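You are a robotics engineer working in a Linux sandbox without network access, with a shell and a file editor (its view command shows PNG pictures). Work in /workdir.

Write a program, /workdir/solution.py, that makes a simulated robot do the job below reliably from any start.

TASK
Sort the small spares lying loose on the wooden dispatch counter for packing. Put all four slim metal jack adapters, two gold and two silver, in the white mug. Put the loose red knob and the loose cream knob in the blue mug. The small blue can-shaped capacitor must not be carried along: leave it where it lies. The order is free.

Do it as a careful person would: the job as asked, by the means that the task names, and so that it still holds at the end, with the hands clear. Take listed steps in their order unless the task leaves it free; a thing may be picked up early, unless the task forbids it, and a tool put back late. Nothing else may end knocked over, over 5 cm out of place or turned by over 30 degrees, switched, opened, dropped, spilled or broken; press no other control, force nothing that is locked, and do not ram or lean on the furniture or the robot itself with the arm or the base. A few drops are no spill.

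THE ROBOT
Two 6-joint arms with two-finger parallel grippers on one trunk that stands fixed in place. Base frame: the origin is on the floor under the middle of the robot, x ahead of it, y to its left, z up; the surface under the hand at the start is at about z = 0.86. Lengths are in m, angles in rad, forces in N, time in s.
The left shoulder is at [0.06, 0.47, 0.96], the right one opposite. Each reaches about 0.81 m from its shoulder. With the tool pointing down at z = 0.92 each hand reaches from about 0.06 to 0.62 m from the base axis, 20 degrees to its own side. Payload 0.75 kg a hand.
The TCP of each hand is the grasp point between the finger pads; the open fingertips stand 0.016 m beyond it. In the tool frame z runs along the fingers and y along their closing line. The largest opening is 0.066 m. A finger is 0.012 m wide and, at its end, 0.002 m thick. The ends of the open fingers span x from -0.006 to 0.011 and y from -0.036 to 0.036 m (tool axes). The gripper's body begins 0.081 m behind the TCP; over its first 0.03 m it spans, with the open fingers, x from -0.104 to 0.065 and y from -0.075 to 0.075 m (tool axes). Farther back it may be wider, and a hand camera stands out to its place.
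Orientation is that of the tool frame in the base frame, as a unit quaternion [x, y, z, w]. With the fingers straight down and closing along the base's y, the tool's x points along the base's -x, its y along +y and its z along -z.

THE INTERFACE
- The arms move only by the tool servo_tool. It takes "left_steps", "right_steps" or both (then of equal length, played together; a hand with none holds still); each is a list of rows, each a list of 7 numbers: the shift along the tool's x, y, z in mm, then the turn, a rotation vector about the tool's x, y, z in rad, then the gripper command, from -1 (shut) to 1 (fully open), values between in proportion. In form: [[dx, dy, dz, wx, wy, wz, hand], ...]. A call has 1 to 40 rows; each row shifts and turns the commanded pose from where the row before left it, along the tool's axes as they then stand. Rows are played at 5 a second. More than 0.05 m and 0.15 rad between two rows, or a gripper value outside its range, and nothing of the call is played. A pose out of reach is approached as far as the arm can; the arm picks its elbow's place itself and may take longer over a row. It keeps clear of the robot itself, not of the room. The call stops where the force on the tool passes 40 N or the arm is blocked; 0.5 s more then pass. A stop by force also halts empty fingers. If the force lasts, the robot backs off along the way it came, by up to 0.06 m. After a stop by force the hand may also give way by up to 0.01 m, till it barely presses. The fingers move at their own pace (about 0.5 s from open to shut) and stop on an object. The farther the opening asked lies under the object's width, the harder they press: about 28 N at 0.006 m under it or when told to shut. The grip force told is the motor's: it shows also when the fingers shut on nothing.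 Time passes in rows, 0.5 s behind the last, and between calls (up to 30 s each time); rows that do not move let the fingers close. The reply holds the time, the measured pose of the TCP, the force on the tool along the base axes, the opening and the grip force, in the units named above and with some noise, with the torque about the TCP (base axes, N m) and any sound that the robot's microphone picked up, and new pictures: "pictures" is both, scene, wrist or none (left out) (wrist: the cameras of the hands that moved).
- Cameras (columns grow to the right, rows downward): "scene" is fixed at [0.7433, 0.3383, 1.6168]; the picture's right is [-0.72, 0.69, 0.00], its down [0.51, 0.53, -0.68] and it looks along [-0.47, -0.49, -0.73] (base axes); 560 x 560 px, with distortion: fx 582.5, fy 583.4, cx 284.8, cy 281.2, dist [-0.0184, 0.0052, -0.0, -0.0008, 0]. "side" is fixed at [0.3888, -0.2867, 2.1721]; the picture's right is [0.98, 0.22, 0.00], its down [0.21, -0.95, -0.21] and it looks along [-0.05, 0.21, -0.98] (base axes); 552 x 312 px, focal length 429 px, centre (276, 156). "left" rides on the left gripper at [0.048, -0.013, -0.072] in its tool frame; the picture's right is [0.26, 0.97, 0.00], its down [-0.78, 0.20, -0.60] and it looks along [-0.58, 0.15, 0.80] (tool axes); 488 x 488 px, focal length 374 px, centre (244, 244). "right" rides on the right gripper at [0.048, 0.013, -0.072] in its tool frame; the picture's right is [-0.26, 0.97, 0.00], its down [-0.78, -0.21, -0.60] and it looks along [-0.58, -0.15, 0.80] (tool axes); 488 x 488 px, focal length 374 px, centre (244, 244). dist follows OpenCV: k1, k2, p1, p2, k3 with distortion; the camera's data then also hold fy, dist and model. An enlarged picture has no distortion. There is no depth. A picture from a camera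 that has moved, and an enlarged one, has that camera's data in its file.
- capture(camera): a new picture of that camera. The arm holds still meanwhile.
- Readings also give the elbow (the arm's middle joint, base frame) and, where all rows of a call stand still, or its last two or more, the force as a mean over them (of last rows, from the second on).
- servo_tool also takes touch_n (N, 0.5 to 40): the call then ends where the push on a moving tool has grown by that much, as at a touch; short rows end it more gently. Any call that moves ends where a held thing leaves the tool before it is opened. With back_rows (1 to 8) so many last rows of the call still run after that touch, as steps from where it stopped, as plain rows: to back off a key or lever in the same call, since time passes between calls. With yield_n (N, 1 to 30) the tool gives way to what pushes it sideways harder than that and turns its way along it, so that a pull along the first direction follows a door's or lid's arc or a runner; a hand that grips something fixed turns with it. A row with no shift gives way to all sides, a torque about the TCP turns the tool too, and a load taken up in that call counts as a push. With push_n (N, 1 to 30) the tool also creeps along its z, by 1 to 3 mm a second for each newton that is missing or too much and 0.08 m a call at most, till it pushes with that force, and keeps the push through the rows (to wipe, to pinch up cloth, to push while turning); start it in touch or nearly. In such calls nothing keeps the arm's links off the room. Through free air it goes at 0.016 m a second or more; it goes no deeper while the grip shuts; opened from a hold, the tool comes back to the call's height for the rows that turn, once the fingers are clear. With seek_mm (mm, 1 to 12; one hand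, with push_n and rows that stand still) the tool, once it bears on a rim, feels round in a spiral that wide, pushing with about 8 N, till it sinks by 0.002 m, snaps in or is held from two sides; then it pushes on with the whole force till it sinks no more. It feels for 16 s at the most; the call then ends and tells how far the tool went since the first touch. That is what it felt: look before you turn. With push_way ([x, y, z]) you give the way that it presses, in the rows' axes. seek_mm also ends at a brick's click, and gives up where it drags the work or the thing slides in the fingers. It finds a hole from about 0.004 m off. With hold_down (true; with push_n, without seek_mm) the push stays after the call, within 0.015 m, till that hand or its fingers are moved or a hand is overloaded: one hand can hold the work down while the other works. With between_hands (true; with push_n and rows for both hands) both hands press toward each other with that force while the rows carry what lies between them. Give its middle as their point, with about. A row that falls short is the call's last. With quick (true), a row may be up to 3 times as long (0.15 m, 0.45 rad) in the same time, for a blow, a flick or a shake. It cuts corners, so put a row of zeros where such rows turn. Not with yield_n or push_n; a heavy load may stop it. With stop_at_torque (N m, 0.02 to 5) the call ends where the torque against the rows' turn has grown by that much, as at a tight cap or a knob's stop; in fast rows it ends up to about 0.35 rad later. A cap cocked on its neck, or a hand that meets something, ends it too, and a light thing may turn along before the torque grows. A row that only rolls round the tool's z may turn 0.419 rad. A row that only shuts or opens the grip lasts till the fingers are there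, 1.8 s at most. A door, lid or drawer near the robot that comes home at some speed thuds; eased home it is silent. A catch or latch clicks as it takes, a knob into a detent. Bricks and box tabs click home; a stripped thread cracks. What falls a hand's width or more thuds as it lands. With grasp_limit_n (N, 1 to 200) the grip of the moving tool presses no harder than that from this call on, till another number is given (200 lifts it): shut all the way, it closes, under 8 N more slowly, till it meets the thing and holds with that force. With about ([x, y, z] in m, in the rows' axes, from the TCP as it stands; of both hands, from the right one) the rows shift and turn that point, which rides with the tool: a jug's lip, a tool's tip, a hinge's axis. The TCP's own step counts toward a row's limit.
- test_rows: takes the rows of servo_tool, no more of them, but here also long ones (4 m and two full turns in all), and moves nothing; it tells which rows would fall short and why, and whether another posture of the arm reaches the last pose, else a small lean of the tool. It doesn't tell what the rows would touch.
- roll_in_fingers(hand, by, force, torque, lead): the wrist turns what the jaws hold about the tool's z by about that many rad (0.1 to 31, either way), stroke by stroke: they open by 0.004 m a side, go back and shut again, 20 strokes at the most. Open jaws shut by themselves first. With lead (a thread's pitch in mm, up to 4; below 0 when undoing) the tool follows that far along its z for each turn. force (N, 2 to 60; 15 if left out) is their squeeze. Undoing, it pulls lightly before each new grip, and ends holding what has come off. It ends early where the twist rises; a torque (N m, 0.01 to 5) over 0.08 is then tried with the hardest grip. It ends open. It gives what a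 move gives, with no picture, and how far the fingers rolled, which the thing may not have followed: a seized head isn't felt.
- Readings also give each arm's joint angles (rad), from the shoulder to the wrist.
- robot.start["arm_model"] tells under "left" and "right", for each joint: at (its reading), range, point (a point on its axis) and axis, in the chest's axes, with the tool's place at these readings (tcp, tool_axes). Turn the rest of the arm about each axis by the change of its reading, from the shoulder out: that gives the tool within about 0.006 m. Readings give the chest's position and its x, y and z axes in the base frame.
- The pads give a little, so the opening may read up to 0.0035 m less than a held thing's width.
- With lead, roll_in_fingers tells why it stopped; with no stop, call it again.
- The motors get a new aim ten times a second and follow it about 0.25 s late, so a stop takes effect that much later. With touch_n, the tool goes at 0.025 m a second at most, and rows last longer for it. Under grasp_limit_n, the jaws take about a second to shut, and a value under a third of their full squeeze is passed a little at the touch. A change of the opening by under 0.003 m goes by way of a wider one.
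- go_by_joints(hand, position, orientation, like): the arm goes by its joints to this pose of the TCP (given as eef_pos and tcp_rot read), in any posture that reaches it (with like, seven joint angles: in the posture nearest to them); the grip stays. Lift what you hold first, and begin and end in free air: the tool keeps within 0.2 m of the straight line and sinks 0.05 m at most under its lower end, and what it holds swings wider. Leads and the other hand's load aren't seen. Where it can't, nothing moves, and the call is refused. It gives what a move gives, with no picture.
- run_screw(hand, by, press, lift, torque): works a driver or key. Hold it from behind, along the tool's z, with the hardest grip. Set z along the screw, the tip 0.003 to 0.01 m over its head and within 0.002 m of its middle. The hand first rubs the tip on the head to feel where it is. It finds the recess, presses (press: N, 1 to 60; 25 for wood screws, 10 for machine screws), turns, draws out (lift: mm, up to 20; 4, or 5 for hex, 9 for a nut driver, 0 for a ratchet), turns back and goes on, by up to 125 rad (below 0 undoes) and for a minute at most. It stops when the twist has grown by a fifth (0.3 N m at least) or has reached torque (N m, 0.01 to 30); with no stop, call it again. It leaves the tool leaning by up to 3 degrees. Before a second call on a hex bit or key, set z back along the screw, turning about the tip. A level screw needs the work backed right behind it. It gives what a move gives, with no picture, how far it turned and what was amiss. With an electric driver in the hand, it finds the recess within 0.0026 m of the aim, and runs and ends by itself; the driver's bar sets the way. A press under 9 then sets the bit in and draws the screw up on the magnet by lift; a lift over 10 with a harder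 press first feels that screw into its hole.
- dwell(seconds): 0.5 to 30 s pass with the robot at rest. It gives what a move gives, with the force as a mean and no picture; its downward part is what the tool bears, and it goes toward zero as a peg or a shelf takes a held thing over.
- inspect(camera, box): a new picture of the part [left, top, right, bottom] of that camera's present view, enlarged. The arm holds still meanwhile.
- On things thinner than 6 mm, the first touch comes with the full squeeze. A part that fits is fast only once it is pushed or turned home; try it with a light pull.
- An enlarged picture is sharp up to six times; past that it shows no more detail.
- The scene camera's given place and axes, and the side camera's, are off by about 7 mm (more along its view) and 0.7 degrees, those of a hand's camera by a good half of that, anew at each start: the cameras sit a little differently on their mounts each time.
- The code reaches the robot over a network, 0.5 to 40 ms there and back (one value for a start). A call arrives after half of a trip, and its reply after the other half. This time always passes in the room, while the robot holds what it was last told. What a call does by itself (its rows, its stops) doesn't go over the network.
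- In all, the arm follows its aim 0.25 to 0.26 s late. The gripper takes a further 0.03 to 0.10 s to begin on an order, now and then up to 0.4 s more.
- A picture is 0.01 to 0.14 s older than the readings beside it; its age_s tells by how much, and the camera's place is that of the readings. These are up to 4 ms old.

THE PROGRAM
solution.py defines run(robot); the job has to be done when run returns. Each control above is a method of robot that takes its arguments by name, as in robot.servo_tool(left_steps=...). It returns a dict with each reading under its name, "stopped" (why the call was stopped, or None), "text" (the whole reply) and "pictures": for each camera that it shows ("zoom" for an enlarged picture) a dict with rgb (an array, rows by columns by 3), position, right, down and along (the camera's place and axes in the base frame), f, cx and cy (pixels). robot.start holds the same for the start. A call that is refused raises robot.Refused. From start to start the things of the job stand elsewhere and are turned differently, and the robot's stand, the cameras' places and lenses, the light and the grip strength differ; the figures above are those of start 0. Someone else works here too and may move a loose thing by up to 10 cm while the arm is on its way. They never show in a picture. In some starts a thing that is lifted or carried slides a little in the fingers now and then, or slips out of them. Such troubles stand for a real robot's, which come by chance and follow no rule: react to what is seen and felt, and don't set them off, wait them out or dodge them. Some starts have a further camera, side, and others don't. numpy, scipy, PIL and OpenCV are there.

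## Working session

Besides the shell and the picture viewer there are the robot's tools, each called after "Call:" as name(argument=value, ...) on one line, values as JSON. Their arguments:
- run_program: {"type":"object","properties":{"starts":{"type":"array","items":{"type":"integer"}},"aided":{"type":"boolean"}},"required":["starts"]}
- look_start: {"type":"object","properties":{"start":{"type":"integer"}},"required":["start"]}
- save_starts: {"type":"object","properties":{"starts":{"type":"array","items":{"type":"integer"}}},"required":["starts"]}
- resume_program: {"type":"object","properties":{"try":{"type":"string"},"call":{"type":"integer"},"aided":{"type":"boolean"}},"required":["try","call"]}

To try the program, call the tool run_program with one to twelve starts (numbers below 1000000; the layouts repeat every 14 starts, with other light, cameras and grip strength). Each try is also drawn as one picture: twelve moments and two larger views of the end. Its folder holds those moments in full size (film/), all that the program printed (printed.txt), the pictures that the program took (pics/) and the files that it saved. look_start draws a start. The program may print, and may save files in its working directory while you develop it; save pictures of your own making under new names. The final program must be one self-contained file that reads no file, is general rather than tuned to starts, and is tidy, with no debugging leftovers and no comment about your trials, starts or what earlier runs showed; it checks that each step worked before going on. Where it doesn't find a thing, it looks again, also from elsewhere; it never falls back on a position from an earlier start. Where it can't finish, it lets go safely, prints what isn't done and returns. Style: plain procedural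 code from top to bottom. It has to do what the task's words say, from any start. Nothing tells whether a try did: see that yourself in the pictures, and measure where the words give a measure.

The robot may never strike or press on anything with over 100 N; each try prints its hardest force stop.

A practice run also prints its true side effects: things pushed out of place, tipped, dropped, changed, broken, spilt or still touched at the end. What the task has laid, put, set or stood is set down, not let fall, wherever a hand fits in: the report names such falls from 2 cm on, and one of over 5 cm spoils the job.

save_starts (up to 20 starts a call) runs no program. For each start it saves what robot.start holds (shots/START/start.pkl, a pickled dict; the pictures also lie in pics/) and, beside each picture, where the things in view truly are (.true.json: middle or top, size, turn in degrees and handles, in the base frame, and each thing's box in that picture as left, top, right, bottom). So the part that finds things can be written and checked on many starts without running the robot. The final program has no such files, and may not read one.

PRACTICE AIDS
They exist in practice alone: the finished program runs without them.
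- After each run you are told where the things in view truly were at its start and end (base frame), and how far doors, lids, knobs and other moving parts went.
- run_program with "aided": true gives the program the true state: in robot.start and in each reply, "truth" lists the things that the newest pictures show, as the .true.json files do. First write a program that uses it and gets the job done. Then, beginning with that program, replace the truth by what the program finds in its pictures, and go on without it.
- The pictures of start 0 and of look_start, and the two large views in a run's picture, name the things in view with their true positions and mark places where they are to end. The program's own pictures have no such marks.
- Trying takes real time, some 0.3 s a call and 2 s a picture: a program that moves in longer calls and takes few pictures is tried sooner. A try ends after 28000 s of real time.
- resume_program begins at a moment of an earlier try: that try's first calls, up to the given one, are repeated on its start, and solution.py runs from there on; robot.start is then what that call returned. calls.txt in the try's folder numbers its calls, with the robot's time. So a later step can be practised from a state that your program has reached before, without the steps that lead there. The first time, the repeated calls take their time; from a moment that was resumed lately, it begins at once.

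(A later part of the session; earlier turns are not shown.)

View /workdir/view/a.png

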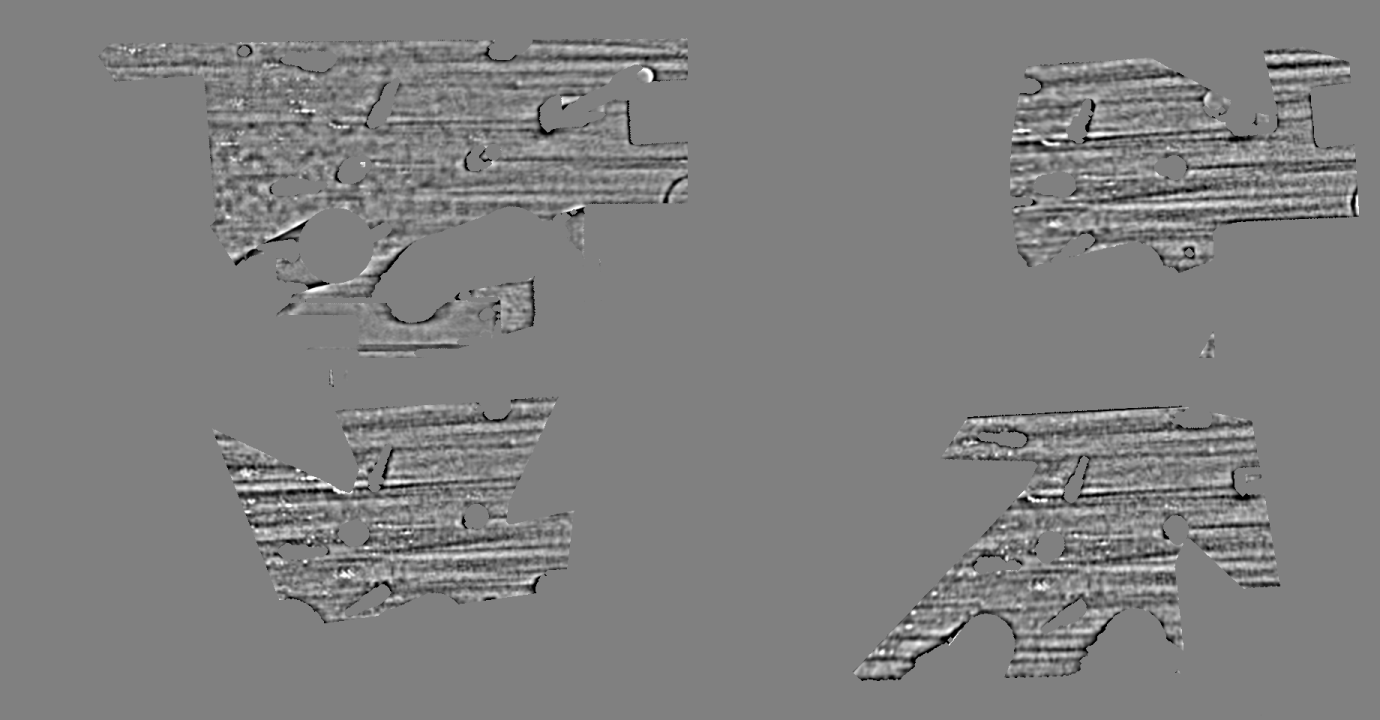

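```bash
cd /workdir && ls -la . src tools runs && for f in src/*.py; do echo "=== $f"; cat $f; done
```

```text
.:
total 56
drwxr-xr-x  9 agent agent  4096 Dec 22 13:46 .
drwxr-xr-x 22 root  root   4096 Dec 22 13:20 ..
drwxr-xr-x  2 agent agent  4096 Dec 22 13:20 pics
drwxr-xr-x 11 agent agent  4096 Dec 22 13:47 runs
drwxr-xr-x 22 agent agent  4096 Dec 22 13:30 shots
-rw-r--r--  1 agent agent 12468 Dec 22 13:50 solution.py
drwxr-xr-x  2 agent agent  4096 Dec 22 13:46 src
drwxr-xr-x  3 agent agent  4096 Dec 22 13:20 start0
drwxr-xr-x  2 agent agent  4096 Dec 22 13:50 tools
drwxr-xr-x  2 agent agent  4096 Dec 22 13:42 view

runs:
total 44
drwxr-xr-x 11 agent agent 4096 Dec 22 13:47 .
drwxr-xr-x  9 agent agent 4096 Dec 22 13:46 ..
drwxr-xr-x  4 agent agent 4096 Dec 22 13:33 002_start0
drwxr-xr-x  4 agent agent 4096 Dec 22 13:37 003_start0
drwxr-xr-x  4 agent agent 4096 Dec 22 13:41 004_start0
drwxr-xr-x  4 agent agent 4096 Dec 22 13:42 004_start10
drwxr-xr-x  4 agent agent 4096 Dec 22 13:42 004_start2
drwxr-xr-x  4 agent agent 4096 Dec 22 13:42 004_start7
drwxr-xr-x  4 agent agent 4096 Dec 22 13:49 005_start13
drwxr-xr-x  4 agent agent 4096 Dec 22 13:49 005_start5
drwxr-xr-x  4 agent agent 4096 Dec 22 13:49 005_start8

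src:
total 28
drwxr-xr-x 2 agent agent 4096 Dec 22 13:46 .
drwxr-xr-x 9 agent agent 4096 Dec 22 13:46 ..
-rw-r--r-- 1 agent agent 1081 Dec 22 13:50 00_head.py
-rw-r--r-- 1 agent agent 4228 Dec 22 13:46 10_geom.py
-rw-r--r-- 1 agent agent 2669 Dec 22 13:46 20_view.py
-rw-r--r-- 1 agent agent 2652 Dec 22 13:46 50_move.py

tools:
total 188
drwxr-xr-x 2 agent agent   4096 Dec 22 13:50 .
drwxr-xr-x 9 agent agent   4096 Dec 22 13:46 ..
-rw-r--r-- 1 agent agent   1296 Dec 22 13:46 devwrap.py
-rw-r--r-- 1 agent agent   1607 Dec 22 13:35 e2.py
-rw-r--r-- 1 agent agent   1740 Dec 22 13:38 e3.py
-rw-r--r-- 1 agent agent    542 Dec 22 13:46 e4.py
-rw-r--r-- 1 agent agent   2309 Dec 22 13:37 explib.py
-rw-r--r-- 1 agent agent   1674 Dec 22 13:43 fit1.py
-rw-r--r-- 1 agent agent   1192 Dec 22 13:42 geo.py
-rw-r--r-- 1 agent agent   1366 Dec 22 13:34 kin.py
-rw-r--r-- 1 agent agent   1001 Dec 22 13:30 mont.py
-rw-r--r-- 1 agent agent    476 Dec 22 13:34 mp.py
-rw-r--r-- 1 agent agent 123719 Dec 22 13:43 reg.pkl
-rw-r--r-- 1 agent agent   3931 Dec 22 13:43 reg.py
-rw-r--r-- 1 agent agent    792 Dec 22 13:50 replay.py
-rw-r--r-- 1 agent agent    657 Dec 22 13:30 summ.py
-rw-r--r-- 1 agent agent   2242 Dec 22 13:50 t_sift.py
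=== src/00_head.py
"""Sorts the jack adapters into the white mug and the two knobs into the blue mug."""
import cv2
import numpy as np
from scipy import ndimage, optimize
from scipy.spatial.transform import Rotation

COUNTER_Z = 0.86
AREA_LOW = np.array([0.26, -0.52])      # the part of the counter that is searched
AREA_HIGH = np.array([0.74, 0.40])
UP = np.array([0.0, 0.0, 1.0])
FINGERS_DOWN = np.diag([-1.0, 1.0, -1.0])

JOINTS = [0, 1, 3, 4, 5, 6]             # the third joint reading is a dummy
HAND_LENGTH = 0.2                       # from the wrist to the TCP
REACH = 0.595                           # from the shoulder to the wrist, with the elbow still bent
TIP = 0.016                             # from the TCP to the fingertips
WIDE_OPEN = 0.066
MUG_RADIUS = 0.039
RIM_Z = COUNTER_Z + 0.095

# Where the left hand looks from, mirrored for the right one: x, y, z, tilt and roll in degrees.
LOOKOUTS = [(0.50, 0.34, 1.07, 0, -85), (0.50, 0.19, 1.08, 22, -150), (0.33, 0.06, 1.10, 0, 30),
            (0.51, 0.01, 1.07, 35, 135), (0.42, 0.08, 1.05, 5, 120), (0.33, 0.26, 1.10, 5, -5)]


=== src/10_geom.py
# ---------------------------------------------------------------- geometry

def rot(vector):
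    return cv2.Rodrigues(np.asarray(vector, float))[0]


def rotvec(matrix):
    return Rotation.from_matrix(matrix).as_rotvec()


def norm(vectors):
    return np.linalg.norm(vectors, axis=-1)


def unit(vectors):
    return vectors / norm(vectors)[..., None]


def heading(angle):
    """Level unit vectors at these angles."""
    return np.stack([np.cos(angle), np.sin(angle), np.zeros_like(angle)], axis=-1)


def make_arm(start, name):
    """The arm's chain in the base frame, its command and its calibration (none yet)."""
    model = start["arm_model"][name]
    chest, origin = np.array(start["chest axes"]), np.array(start["chest position"])
    points = np.array(model["point"])[JOINTS] @ chest + origin
    return {"name": name, "side": np.sign(points[0, 1]), "shoulder": points[1], "points": points,
            "axes": unit(np.array(model["axis"])[JOINTS] @ chest),
            "rest": np.array(model["at"])[JOINTS], "limits": np.array(model["range"])[JOINTS].T,
            "tcp": model["tcp"] @ chest + origin, "frame": rot(rotvec((model["tool_axes"] @ chest).T)),
            "command": read_pose(start, name), "gap": WIDE_OPEN, "error": np.zeros(15)}


def read_pose(reply, name):
    return np.array(reply[name + "_eef_pos"]), Rotation.from_quat(reply[name + "_tcp_rot"]).as_matrix()


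def read_joints(reply, name):
    return np.array(reply[name + "_joint angles"])[JOINTS]


def forward(arm, joints):
    """The tool's place and axes at these joint angles, and its Jacobian."""
    turn, shift, axes, points = np.eye(3), np.zeros(3), [], []
    for axis, point, angle in zip(arm["axes"], arm["points"], joints - arm["rest"]):
        axes.append(turn @ axis)
        points.append(turn @ point + shift)
        turn = turn @ rot(axis * angle)
        shift = points[-1] - turn @ point
    place = turn @ arm["tcp"] + shift
    return place, turn @ arm["frame"], np.hstack([np.cross(axes, place - points), axes]).T


def inverse(arm, place, frame, joints):
    """The joint angles near the given ones that bring the tool to this pose."""
    for _ in range(30):
        now_place, now_frame, jacobian = forward(arm, joints)
        miss = np.r_[place - now_place, rotvec(frame @ now_frame.T)]
        if norm(miss) < 1e-5:
            break
        step = np.linalg.solve(jacobian.T @ jacobian + 1e-5 * np.eye(6), jacobian.T @ miss)
        joints = joints + step * min(1.0, 0.5 / norm(step))
    return joints


def true_pose(arm, place, frame, joints):
    """Where something on the hand truly is when it is read at this pose."""
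    read_place, read_frame, _ = forward(arm, joints)
    real_place, real_frame, _ = forward(arm, joints + arm["error"][:6])
    turn = real_frame @ read_frame.T
    return real_place + arm["error"][6:9] + turn @ (place - read_place), turn @ frame


def hand_pose(job, arm):
    reply, name = job["reply"], arm["name"]
    return true_pose(arm, *read_pose(reply, name), read_joints(reply, name))


def bearing(arm, place):
    """The turn about the vertical from straight ahead to this place, seen from the shoulder."""
    offset = place - arm["shoulder"]
    return rot(UP * np.arctan2(offset[1], offset[0]))


def hand_frame(arm, place, lean, roll):
    """Tool axes from a lean (outward, sideways) and a roll, both relative to the arm's plane."""
    return bearing(arm, place) @ rot([lean[1], -lean[0], 0]) @ rot(UP * roll) @ FINGERS_DOWN


def lean_and_roll(arm, place, frame):
    """The inverse of hand_frame."""
    local = bearing(arm, place).T @ frame @ FINGERS_DOWN
    lean = -local[:2, 2] / np.sinc(np.arccos(min(local[2, 2], 1.0)) / np.pi)
    upright = rot([lean[1], -lean[0], 0]).T @ local
    return lean, np.arctan2(upright[1, 0], upright[0, 0])


def stretch(arm, place, frame):
    return norm(place - HAND_LENGTH * frame[:, 2] - arm["shoulder"])


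def within_reach(arm, place, frame):
    """These tool axes, leant outward as far as the arm needs to reach the place."""
    step = rot(-0.004 * bearing(arm, place)[:, 1])
    for _ in range(350):
        if stretch(arm, place, frame) <= REACH:
            break
        frame = step @ frame
    return frame


=== src/20_view.py
# ---------------------------------------------------------------- pictures

def make_view(picture):
    """A picture with its pinhole camera, as the robot reports it."""
    lens = np.array([[picture["f"], 0, picture["cx"] - 0.5],
                     [0, picture.get("fy", picture["f"]), picture["cy"] - 0.5], [0, 0, 1]])
    place = np.array(picture["position"])
    frame = rot(rotvec(np.column_stack([picture["right"], picture["down"], picture["along"]])))
    return {"rgb": np.asarray(picture["rgb"]), "lens": lens, "place": place, "frame": frame, "read": (place, frame)}


def project(view, points):
    rays = (points - view["place"]) @ (view["frame"] @ view["lens"].T)
    return rays[..., :2] / np.maximum(rays[..., 2:], 1e-3)


def unproject(view, pixels, height):
    """The points at this height that these pixels show."""
    to_ray = view["frame"] @ np.linalg.inv(view["lens"])
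    rays = pixels @ to_ray[:, :2].T + to_ray[:, 2]
    return view["place"] + rays * (height - view["place"][2]) / np.minimum(rays[..., 2:], -1e-3)


def scene_view(job):
    """One sharp picture of the counter, put together from enlarged parts of the scene camera's view."""
    view = make_view(job["robot"].start["pictures"]["scene"])
    size = np.array(view["rgb"].shape[1::-1])
    grid = np.stack(np.meshgrid(*np.linspace(AREA_LOW, AREA_HIGH, 30).T, COUNTER_Z), axis=-1).reshape(-1, 3)
    pixels = project(view, grid)
    pixels = pixels[((pixels >= 0) & (pixels < size)).all(axis=1)]
    zoom = np.clip(norm(grid.mean(axis=0) - view["place"]) / view["lens"][0, 0] / 0.00075, 1, 4)
    part = (size / zoom).astype(int)
    low = np.minimum(pixels.min(axis=0).astype(int), size - part)
    span = np.maximum(pixels.max(axis=0).astype(int) - low, part)
    counts = np.ceil(span / (part - 3)).astype(int)
    view["lens"] = np.array([[zoom, 0, -zoom * low[0]], [0, zoom, -zoom * low[1]], [0, 0, 1]]) @ view["lens"]
    width, height = (zoom * span).astype(int)
    view["rgb"] = np.zeros((height, width, 3), np.uint8)
    for left in np.linspace(low[0], low[0] + span[0] - part[0], counts[0]).astype(int):
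        for top in np.linspace(low[1], low[1] + span[1] - part[1], counts[1]).astype(int):
            box = np.array([left, top, left + part[0], top + part[1]])
            if ((pixels > box[:2]) & (pixels < box[2:])).all(axis=1).sum() > 5:
                tile = make_view(job["robot"].inspect(camera="scene", box=box.tolist())["pictures"]["zoom"])
                cv2.warpAffine(tile["rgb"], (view["lens"] @ np.linalg.inv(tile["lens"]))[:2], (width, height),
                               dst=view["rgb"], borderMode=cv2.BORDER_TRANSPARENT)
    return view


=== src/50_move.py
# ---------------------------------------------------------------- moving

def play(job, arm, commands, speed, rest=0, pictures="none"):
    """Takes the commanded pose through these poses. Tells whether it went through unstopped."""
    grip = float(np.clip(2 * arm["gap"] / WIDE_OPEN - 1, -1, 1))
    (place, frame), rows = arm["command"], []
    for goal, goal_frame in commands:
        turn = rotvec(frame.T @ goal_frame)
        count = int(max(norm(goal - place) / (speed / 5), norm(turn) / 0.148)) + 1
        for _ in range(count):
            rows.append([*(1000 * (goal - place) @ frame / count).tolist(), *(turn / count).tolist(), grip])
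            frame = frame @ rot(turn / count)
        place = goal
    rows += [[0, 0, 0, 0, 0, 0, grip]] * rest
    arm["command"] = place, frame
    for first in range(0, len(rows), 40):
        steps = {arm["name"] + "_steps": rows[first:first + 40]}
        job["reply"] = job["robot"].servo_tool(**steps, pictures=pictures if first + 40 >= len(rows) else "none")
        if job["reply"]["stopped"]:
            arm["command"] = read_pose(job["reply"], arm["name"])
            return False
    return True


def follow(job, arm, poses, speed=0.2, rest=0, pictures="none"):
    """Moves the hand through true poses."""
    joints, commands = read_joints(job["reply"], arm["name"]), []
    for place, frame in poses:
        joints = inverse(arm, place - arm["error"][6:9], frame, joints)
        commands.append(forward(arm, joints - arm["error"][:6])[:2])
    return play(job, arm, commands, speed, rest, pictures)


def line(arm, start, goal):
    """Poses along a straight line, all in reach, that roll the way round which the wrist allows."""
    (lean0, roll0), (lean1, roll1) = lean_and_roll(arm, *start), lean_and_roll(arm, *goal)
    swing = rotvec(bearing(arm, start[0]).T @ bearing(arm, goal[0]))[2]
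    count = int(max(norm(goal[0] - start[0]) / 0.036, norm([roll1 - roll0 + swing, *(lean1 - lean0)]) / 0.125)) + 1
    poses = []
    for share in np.arange(1, count + 1) / count:
        place = start[0] + share * (goal[0] - start[0])
        frame = hand_frame(arm, place, lean0 + share * (lean1 - lean0), roll0 + share * (roll1 - roll0))
        poses.append((place, within_reach(arm, place, frame)))
    return poses


def travel(job, arm, place, frame, rest=0, pictures="none"):
    return follow(job, arm, line(arm, hand_pose(job, arm), (place, frame)), rest=rest, pictures=pictures)


def park(job, arm):
    place = np.array([0.27, 0.5 * arm["side"], 1.03])
    if norm(hand_pose(job, arm)[0] - place) > 0.04:
        travel(job, arm, place, hand_frame(arm, place, (0, 0), 0))
```

```bash
cd /workdir && for f in tools/devwrap.py tools/replay.py tools/t_sift.py tools/e4.py tools/mont.py tools/mp.py tools/summ.py; do echo "=== $f"; cat $f; done
```

```text
=== tools/devwrap.py


import pickle as _pickle, time as _time, traceback as _tb
_run = run
class _Spy:
    def __init__(self, robot):
        self._r = robot; self.start = robot.start; self.Refused = robot.Refused
        self.log = [('start', {}, self._pack(robot.start))]
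    def _pack(self, r):
        r = dict(r); r['pictures'] = {k: dict(p, rgb=cv2.imencode('.png', np.asarray(p['rgb']))[1]) for k, p in r.get('pictures', {}).items()}
        return r
    def __getattr__(self, name):
        def call(**k):
            r = getattr(self._r, name)(**k); self.log.append((name, k, self._pack(r)))
            extra = [l for l in r['text'].split('\n') if not l.startswith(('left_', 'right_', 'time_s', 'left joints', 'right joints', 'truth', 'chest', 'taken')) and 'times; it has' not in l]
            if extra: print('   [call %d t=%s]' % (len(self.log) - 1, r.get('time_s')), extra)
            return r
        return call
def run(robot):
    np.set_printoptions(precision=4, suppress=True, linewidth=200)
    spy = _Spy(robot); t = _time.time()
    try:
        _run(spy)
    except Exception:
        print(_tb.format_exc()); raise
    finally:
        _pickle.dump(spy.log, open('log.pkl', 'wb'))
        print('real', round(_time.time() - t), 'cpu', round(_time.process_time()))
        print(' ' * 3000)
=== tools/replay.py
import pickle, cv2, numpy as np, glob, sys, types
np.set_printoptions(precision=3,suppress=True,linewidth=200)
def load(d):
    L=pickle.load(open(f'/workdir/runs/{d}/log.pkl','rb'))
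    for n,k,r in L:
        for p in r['pictures'].values(): p['rgb']=cv2.imdecode(p['rgb'],1)
    return L
class Done(Exception): pass
class Fake:
    Refused=RuntimeError
    def __init__(s,L): s.L=L; s.start=L[0][2]; s.i=0
    def __getattr__(s,name):
        def call(**k):
            while True:
                s.i+=1
                if s.i>=len(s.L): raise Done()
                if s.L[s.i][0]==name: return s.L[s.i][2]
        return call
def source():
    m=types.ModuleType('sol')
    for f in sorted(glob.glob('/workdir/src/*.py')): exec(compile(open(f).read(),f,'exec'),m.__dict__)
    return m
=== tools/t_sift.py
import sys,time; sys.path.insert(0,'/workdir/tools')
from replay import *; from mont import mont
from scipy import ndimage
S=source()
def views(d):
    L=load(d); V=[S.scene_view({'robot':Fake(L)})]
    V+=[S.make_view(p) for n,k,r in L if n=='servo_tool' for p in r['pictures'].values()]
    return V
G=np.stack(np.meshgrid(np.arange(0.26,0.74,0.001),np.arange(-0.52,0.4,0.001),0.86,indexing='ij'),-1)[:,:,0]
def blur(x,m,s):
    m=m.astype('f4'); return cv2.GaussianBlur(x*m,(0,0),s)/(cv2.GaussianBlur(m,(0,0),s)+1e-4)
sift=cv2.SIFT_create(contrastThreshold=0.015,edgeThreshold=12)
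ims=[]
for d in sys.argv[1:]:
    F=[]
    for v in views(d):
        f=np.log(cv2.GaussianBlur(v['rgb'].astype('f4'),(0,0),0.8)+4)
        a=f[...,0]-f[...,1]; b=f[...,1]-f[...,2]; l=f[...,1]
        m=(a>0.2)&(a<0.55)&(b>0.2)&(b<0.8)&(l>np.log(35))
        a-=np.median(a[m]); b-=np.median(b[m]); l=l-np.median(l[m])
        wood=(np.abs(a)<0.1)&(np.abs(b)<0.22)&(l>-0.75)
        uv=S.project(v,G).astype('f4')
        o=cv2.remap(l,uv,None,cv2.INTER_LINEAR); m=cv2.remap(wood.astype('u1'),uv,None,cv2.INTER_NEAREST)>0
        m=ndimage.binary_erosion(m,iterations=3)&(S.norm(G-v['place'])<2*(v['place'][2]-0.86))
        t=(blur(o,m,0.8)-blur(o,m,5))*m
        t8=np.clip(128+t*1200,0,255).astype('u1')
        k=sift.detect(t8,ndimage.binary_erosion(m,iterations=3).astype('u1'))
        k=list({p.pt:cv2.KeyPoint(*p.pt,max(p.size,4),0) for p in k}.values())
        k,de=sift.compute(t8,k)
        F.append((np.array([p.pt for p in k]),de)); ims.append(np.dstack([t8]*3))
    print(d,[len(f[0]) for f in F])
    N=np.zeros((len(F),len(F)),int)
    for i in range(len(F)):
        for j in range(i):
            gate=(S.norm(F[i][0][:,None]-F[j][0])<70).astype('u1')
            mm=[m[0] for m in cv2.BFMatcher().knnMatch(F[i][1],F[j][1],2,gate) if len(m)==2 and m[0].distance<0.8*m[1].distance]
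            if len(mm)<6: continue
            A=F[i][0][[m.queryIdx for m in mm]];B=F[j][0][[m.trainIdx for m in mm]]
            H,inl=cv2.estimateAffine2D(A,B,ransacReprojThreshold=2.5)
            N[i,j]=inl.sum() if H is not None and np.abs(H[:,:2]-np.eye(2)).max()<0.3 else -1; N[j,i]=len(mm)
    print(N)
mont(ims[-13:][:4],2,(690,360),'view/a.png')
=== tools/e4.py
def run(robot):
    job={"robot":robot,"reply":robot.start}
    arms=[make_arm(robot.start,n) for n in ("left","right")]
    for arm in arms: park(job,arm)
    scene_view(job)
    for arm in arms:
        for x,y,z,tilt,roll in LOOKOUTS:
            place=np.array([x,y*arm["side"],z])
            travel(job,arm,place,hand_frame(arm,place,(np.radians(tilt),0),np.radians(roll)*arm["side"]),rest=1,pictures="wrist")
            print(arm["name"],(hand_pose(job,arm)[0]-place)*1000,read_joints(job["reply"],arm["name"]))
        park(job,arm)
=== tools/mont.py
import pickle, sys, numpy as np, cv2
def mont(ims, cols, size=None, out=None):
    if size is None: size=(max(i.shape[1] for i in ims),max(i.shape[0] for i in ims))
    rows=(len(ims)+cols-1)//cols
    M=np.zeros((rows*size[1],cols*size[0],3),np.uint8)
    for k,im in enumerate(ims):
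        s=min(size[0]/im.shape[1],size[1]/im.shape[0])
        if s!=1: im=cv2.resize(im,(int(im.shape[1]*s),int(im.shape[0]*s)),interpolation=cv2.INTER_AREA if s<1 else cv2.INTER_CUBIC)
        r,c=divmod(k,cols)
        M[r*size[1]:r*size[1]+im.shape[0],c*size[0]:c*size[0]+im.shape[1]]=im
    if out: cv2.imwrite(out,M[...,::-1])
    return M
if __name__=='__main__':
    cam=sys.argv[1]; ims=[]
    for s in range(int(sys.argv[2]),int(sys.argv[3])):
        d=pickle.load(open(f'shots/{s}/start.pkl','rb'))
        if cam in d['pictures']:
            im=d['pictures'][cam]['rgb'].copy()
            cv2.putText(im,str(s),(5,25),0,0.8,(255,255,0),2); ims.append(im)
    mont(ims,4,(480,440),f'view/m_{cam}.png')
=== tools/mp.py
import sys, cv2, glob
sys.path.insert(0,'/workdir/tools')
from mont import mont
# usage: mp.py out cols size files...
out,cols,size=sys.argv[1],int(sys.argv[2]),int(sys.argv[3])
ims=[]
for f in sys.argv[4:]:
    im=cv2.imread(f)[...,::-1].copy()
    import os, numpy as np
    g=float(os.environ.get('G',1))
    if g!=1: im=(255*(im/255.)**g).astype(np.uint8)
    cv2.putText(im,f.split('/')[-1][:-4],(4,18),0,0.6,(255,255,0),1); ims.append(im)
mont(ims,cols,(size,size),out)
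=== tools/summ.py
import pickle, json, glob, sys, numpy as np
for s in range(20):
    d=pickle.load(open(f'shots/{s}/start.pkl','rb'))
    T={}
    for f in glob.glob(f'shots/{s}/pics/*.true.json'):
        for t in json.load(open(f))['things']:
            T[(t['name'],tuple(t['centre']))]=t
    print('== start',s, 'L',d['left_eef_pos'],'R',d['right_eef_pos'], 'chest', d['chest position'], d['chest axes'][0])
    for c,p in d['pictures'].items():
        print('   ',c,p['rgb'].shape,p['position'],p['along'],p['f'],p.get('dist'))
    for k in sorted(T):
        t=T[k]; print('      ',t['name'],t['centre'],t.get('size'),t.get('yaw'),t.get('tilt'),t.get('foot_top_z'))
```

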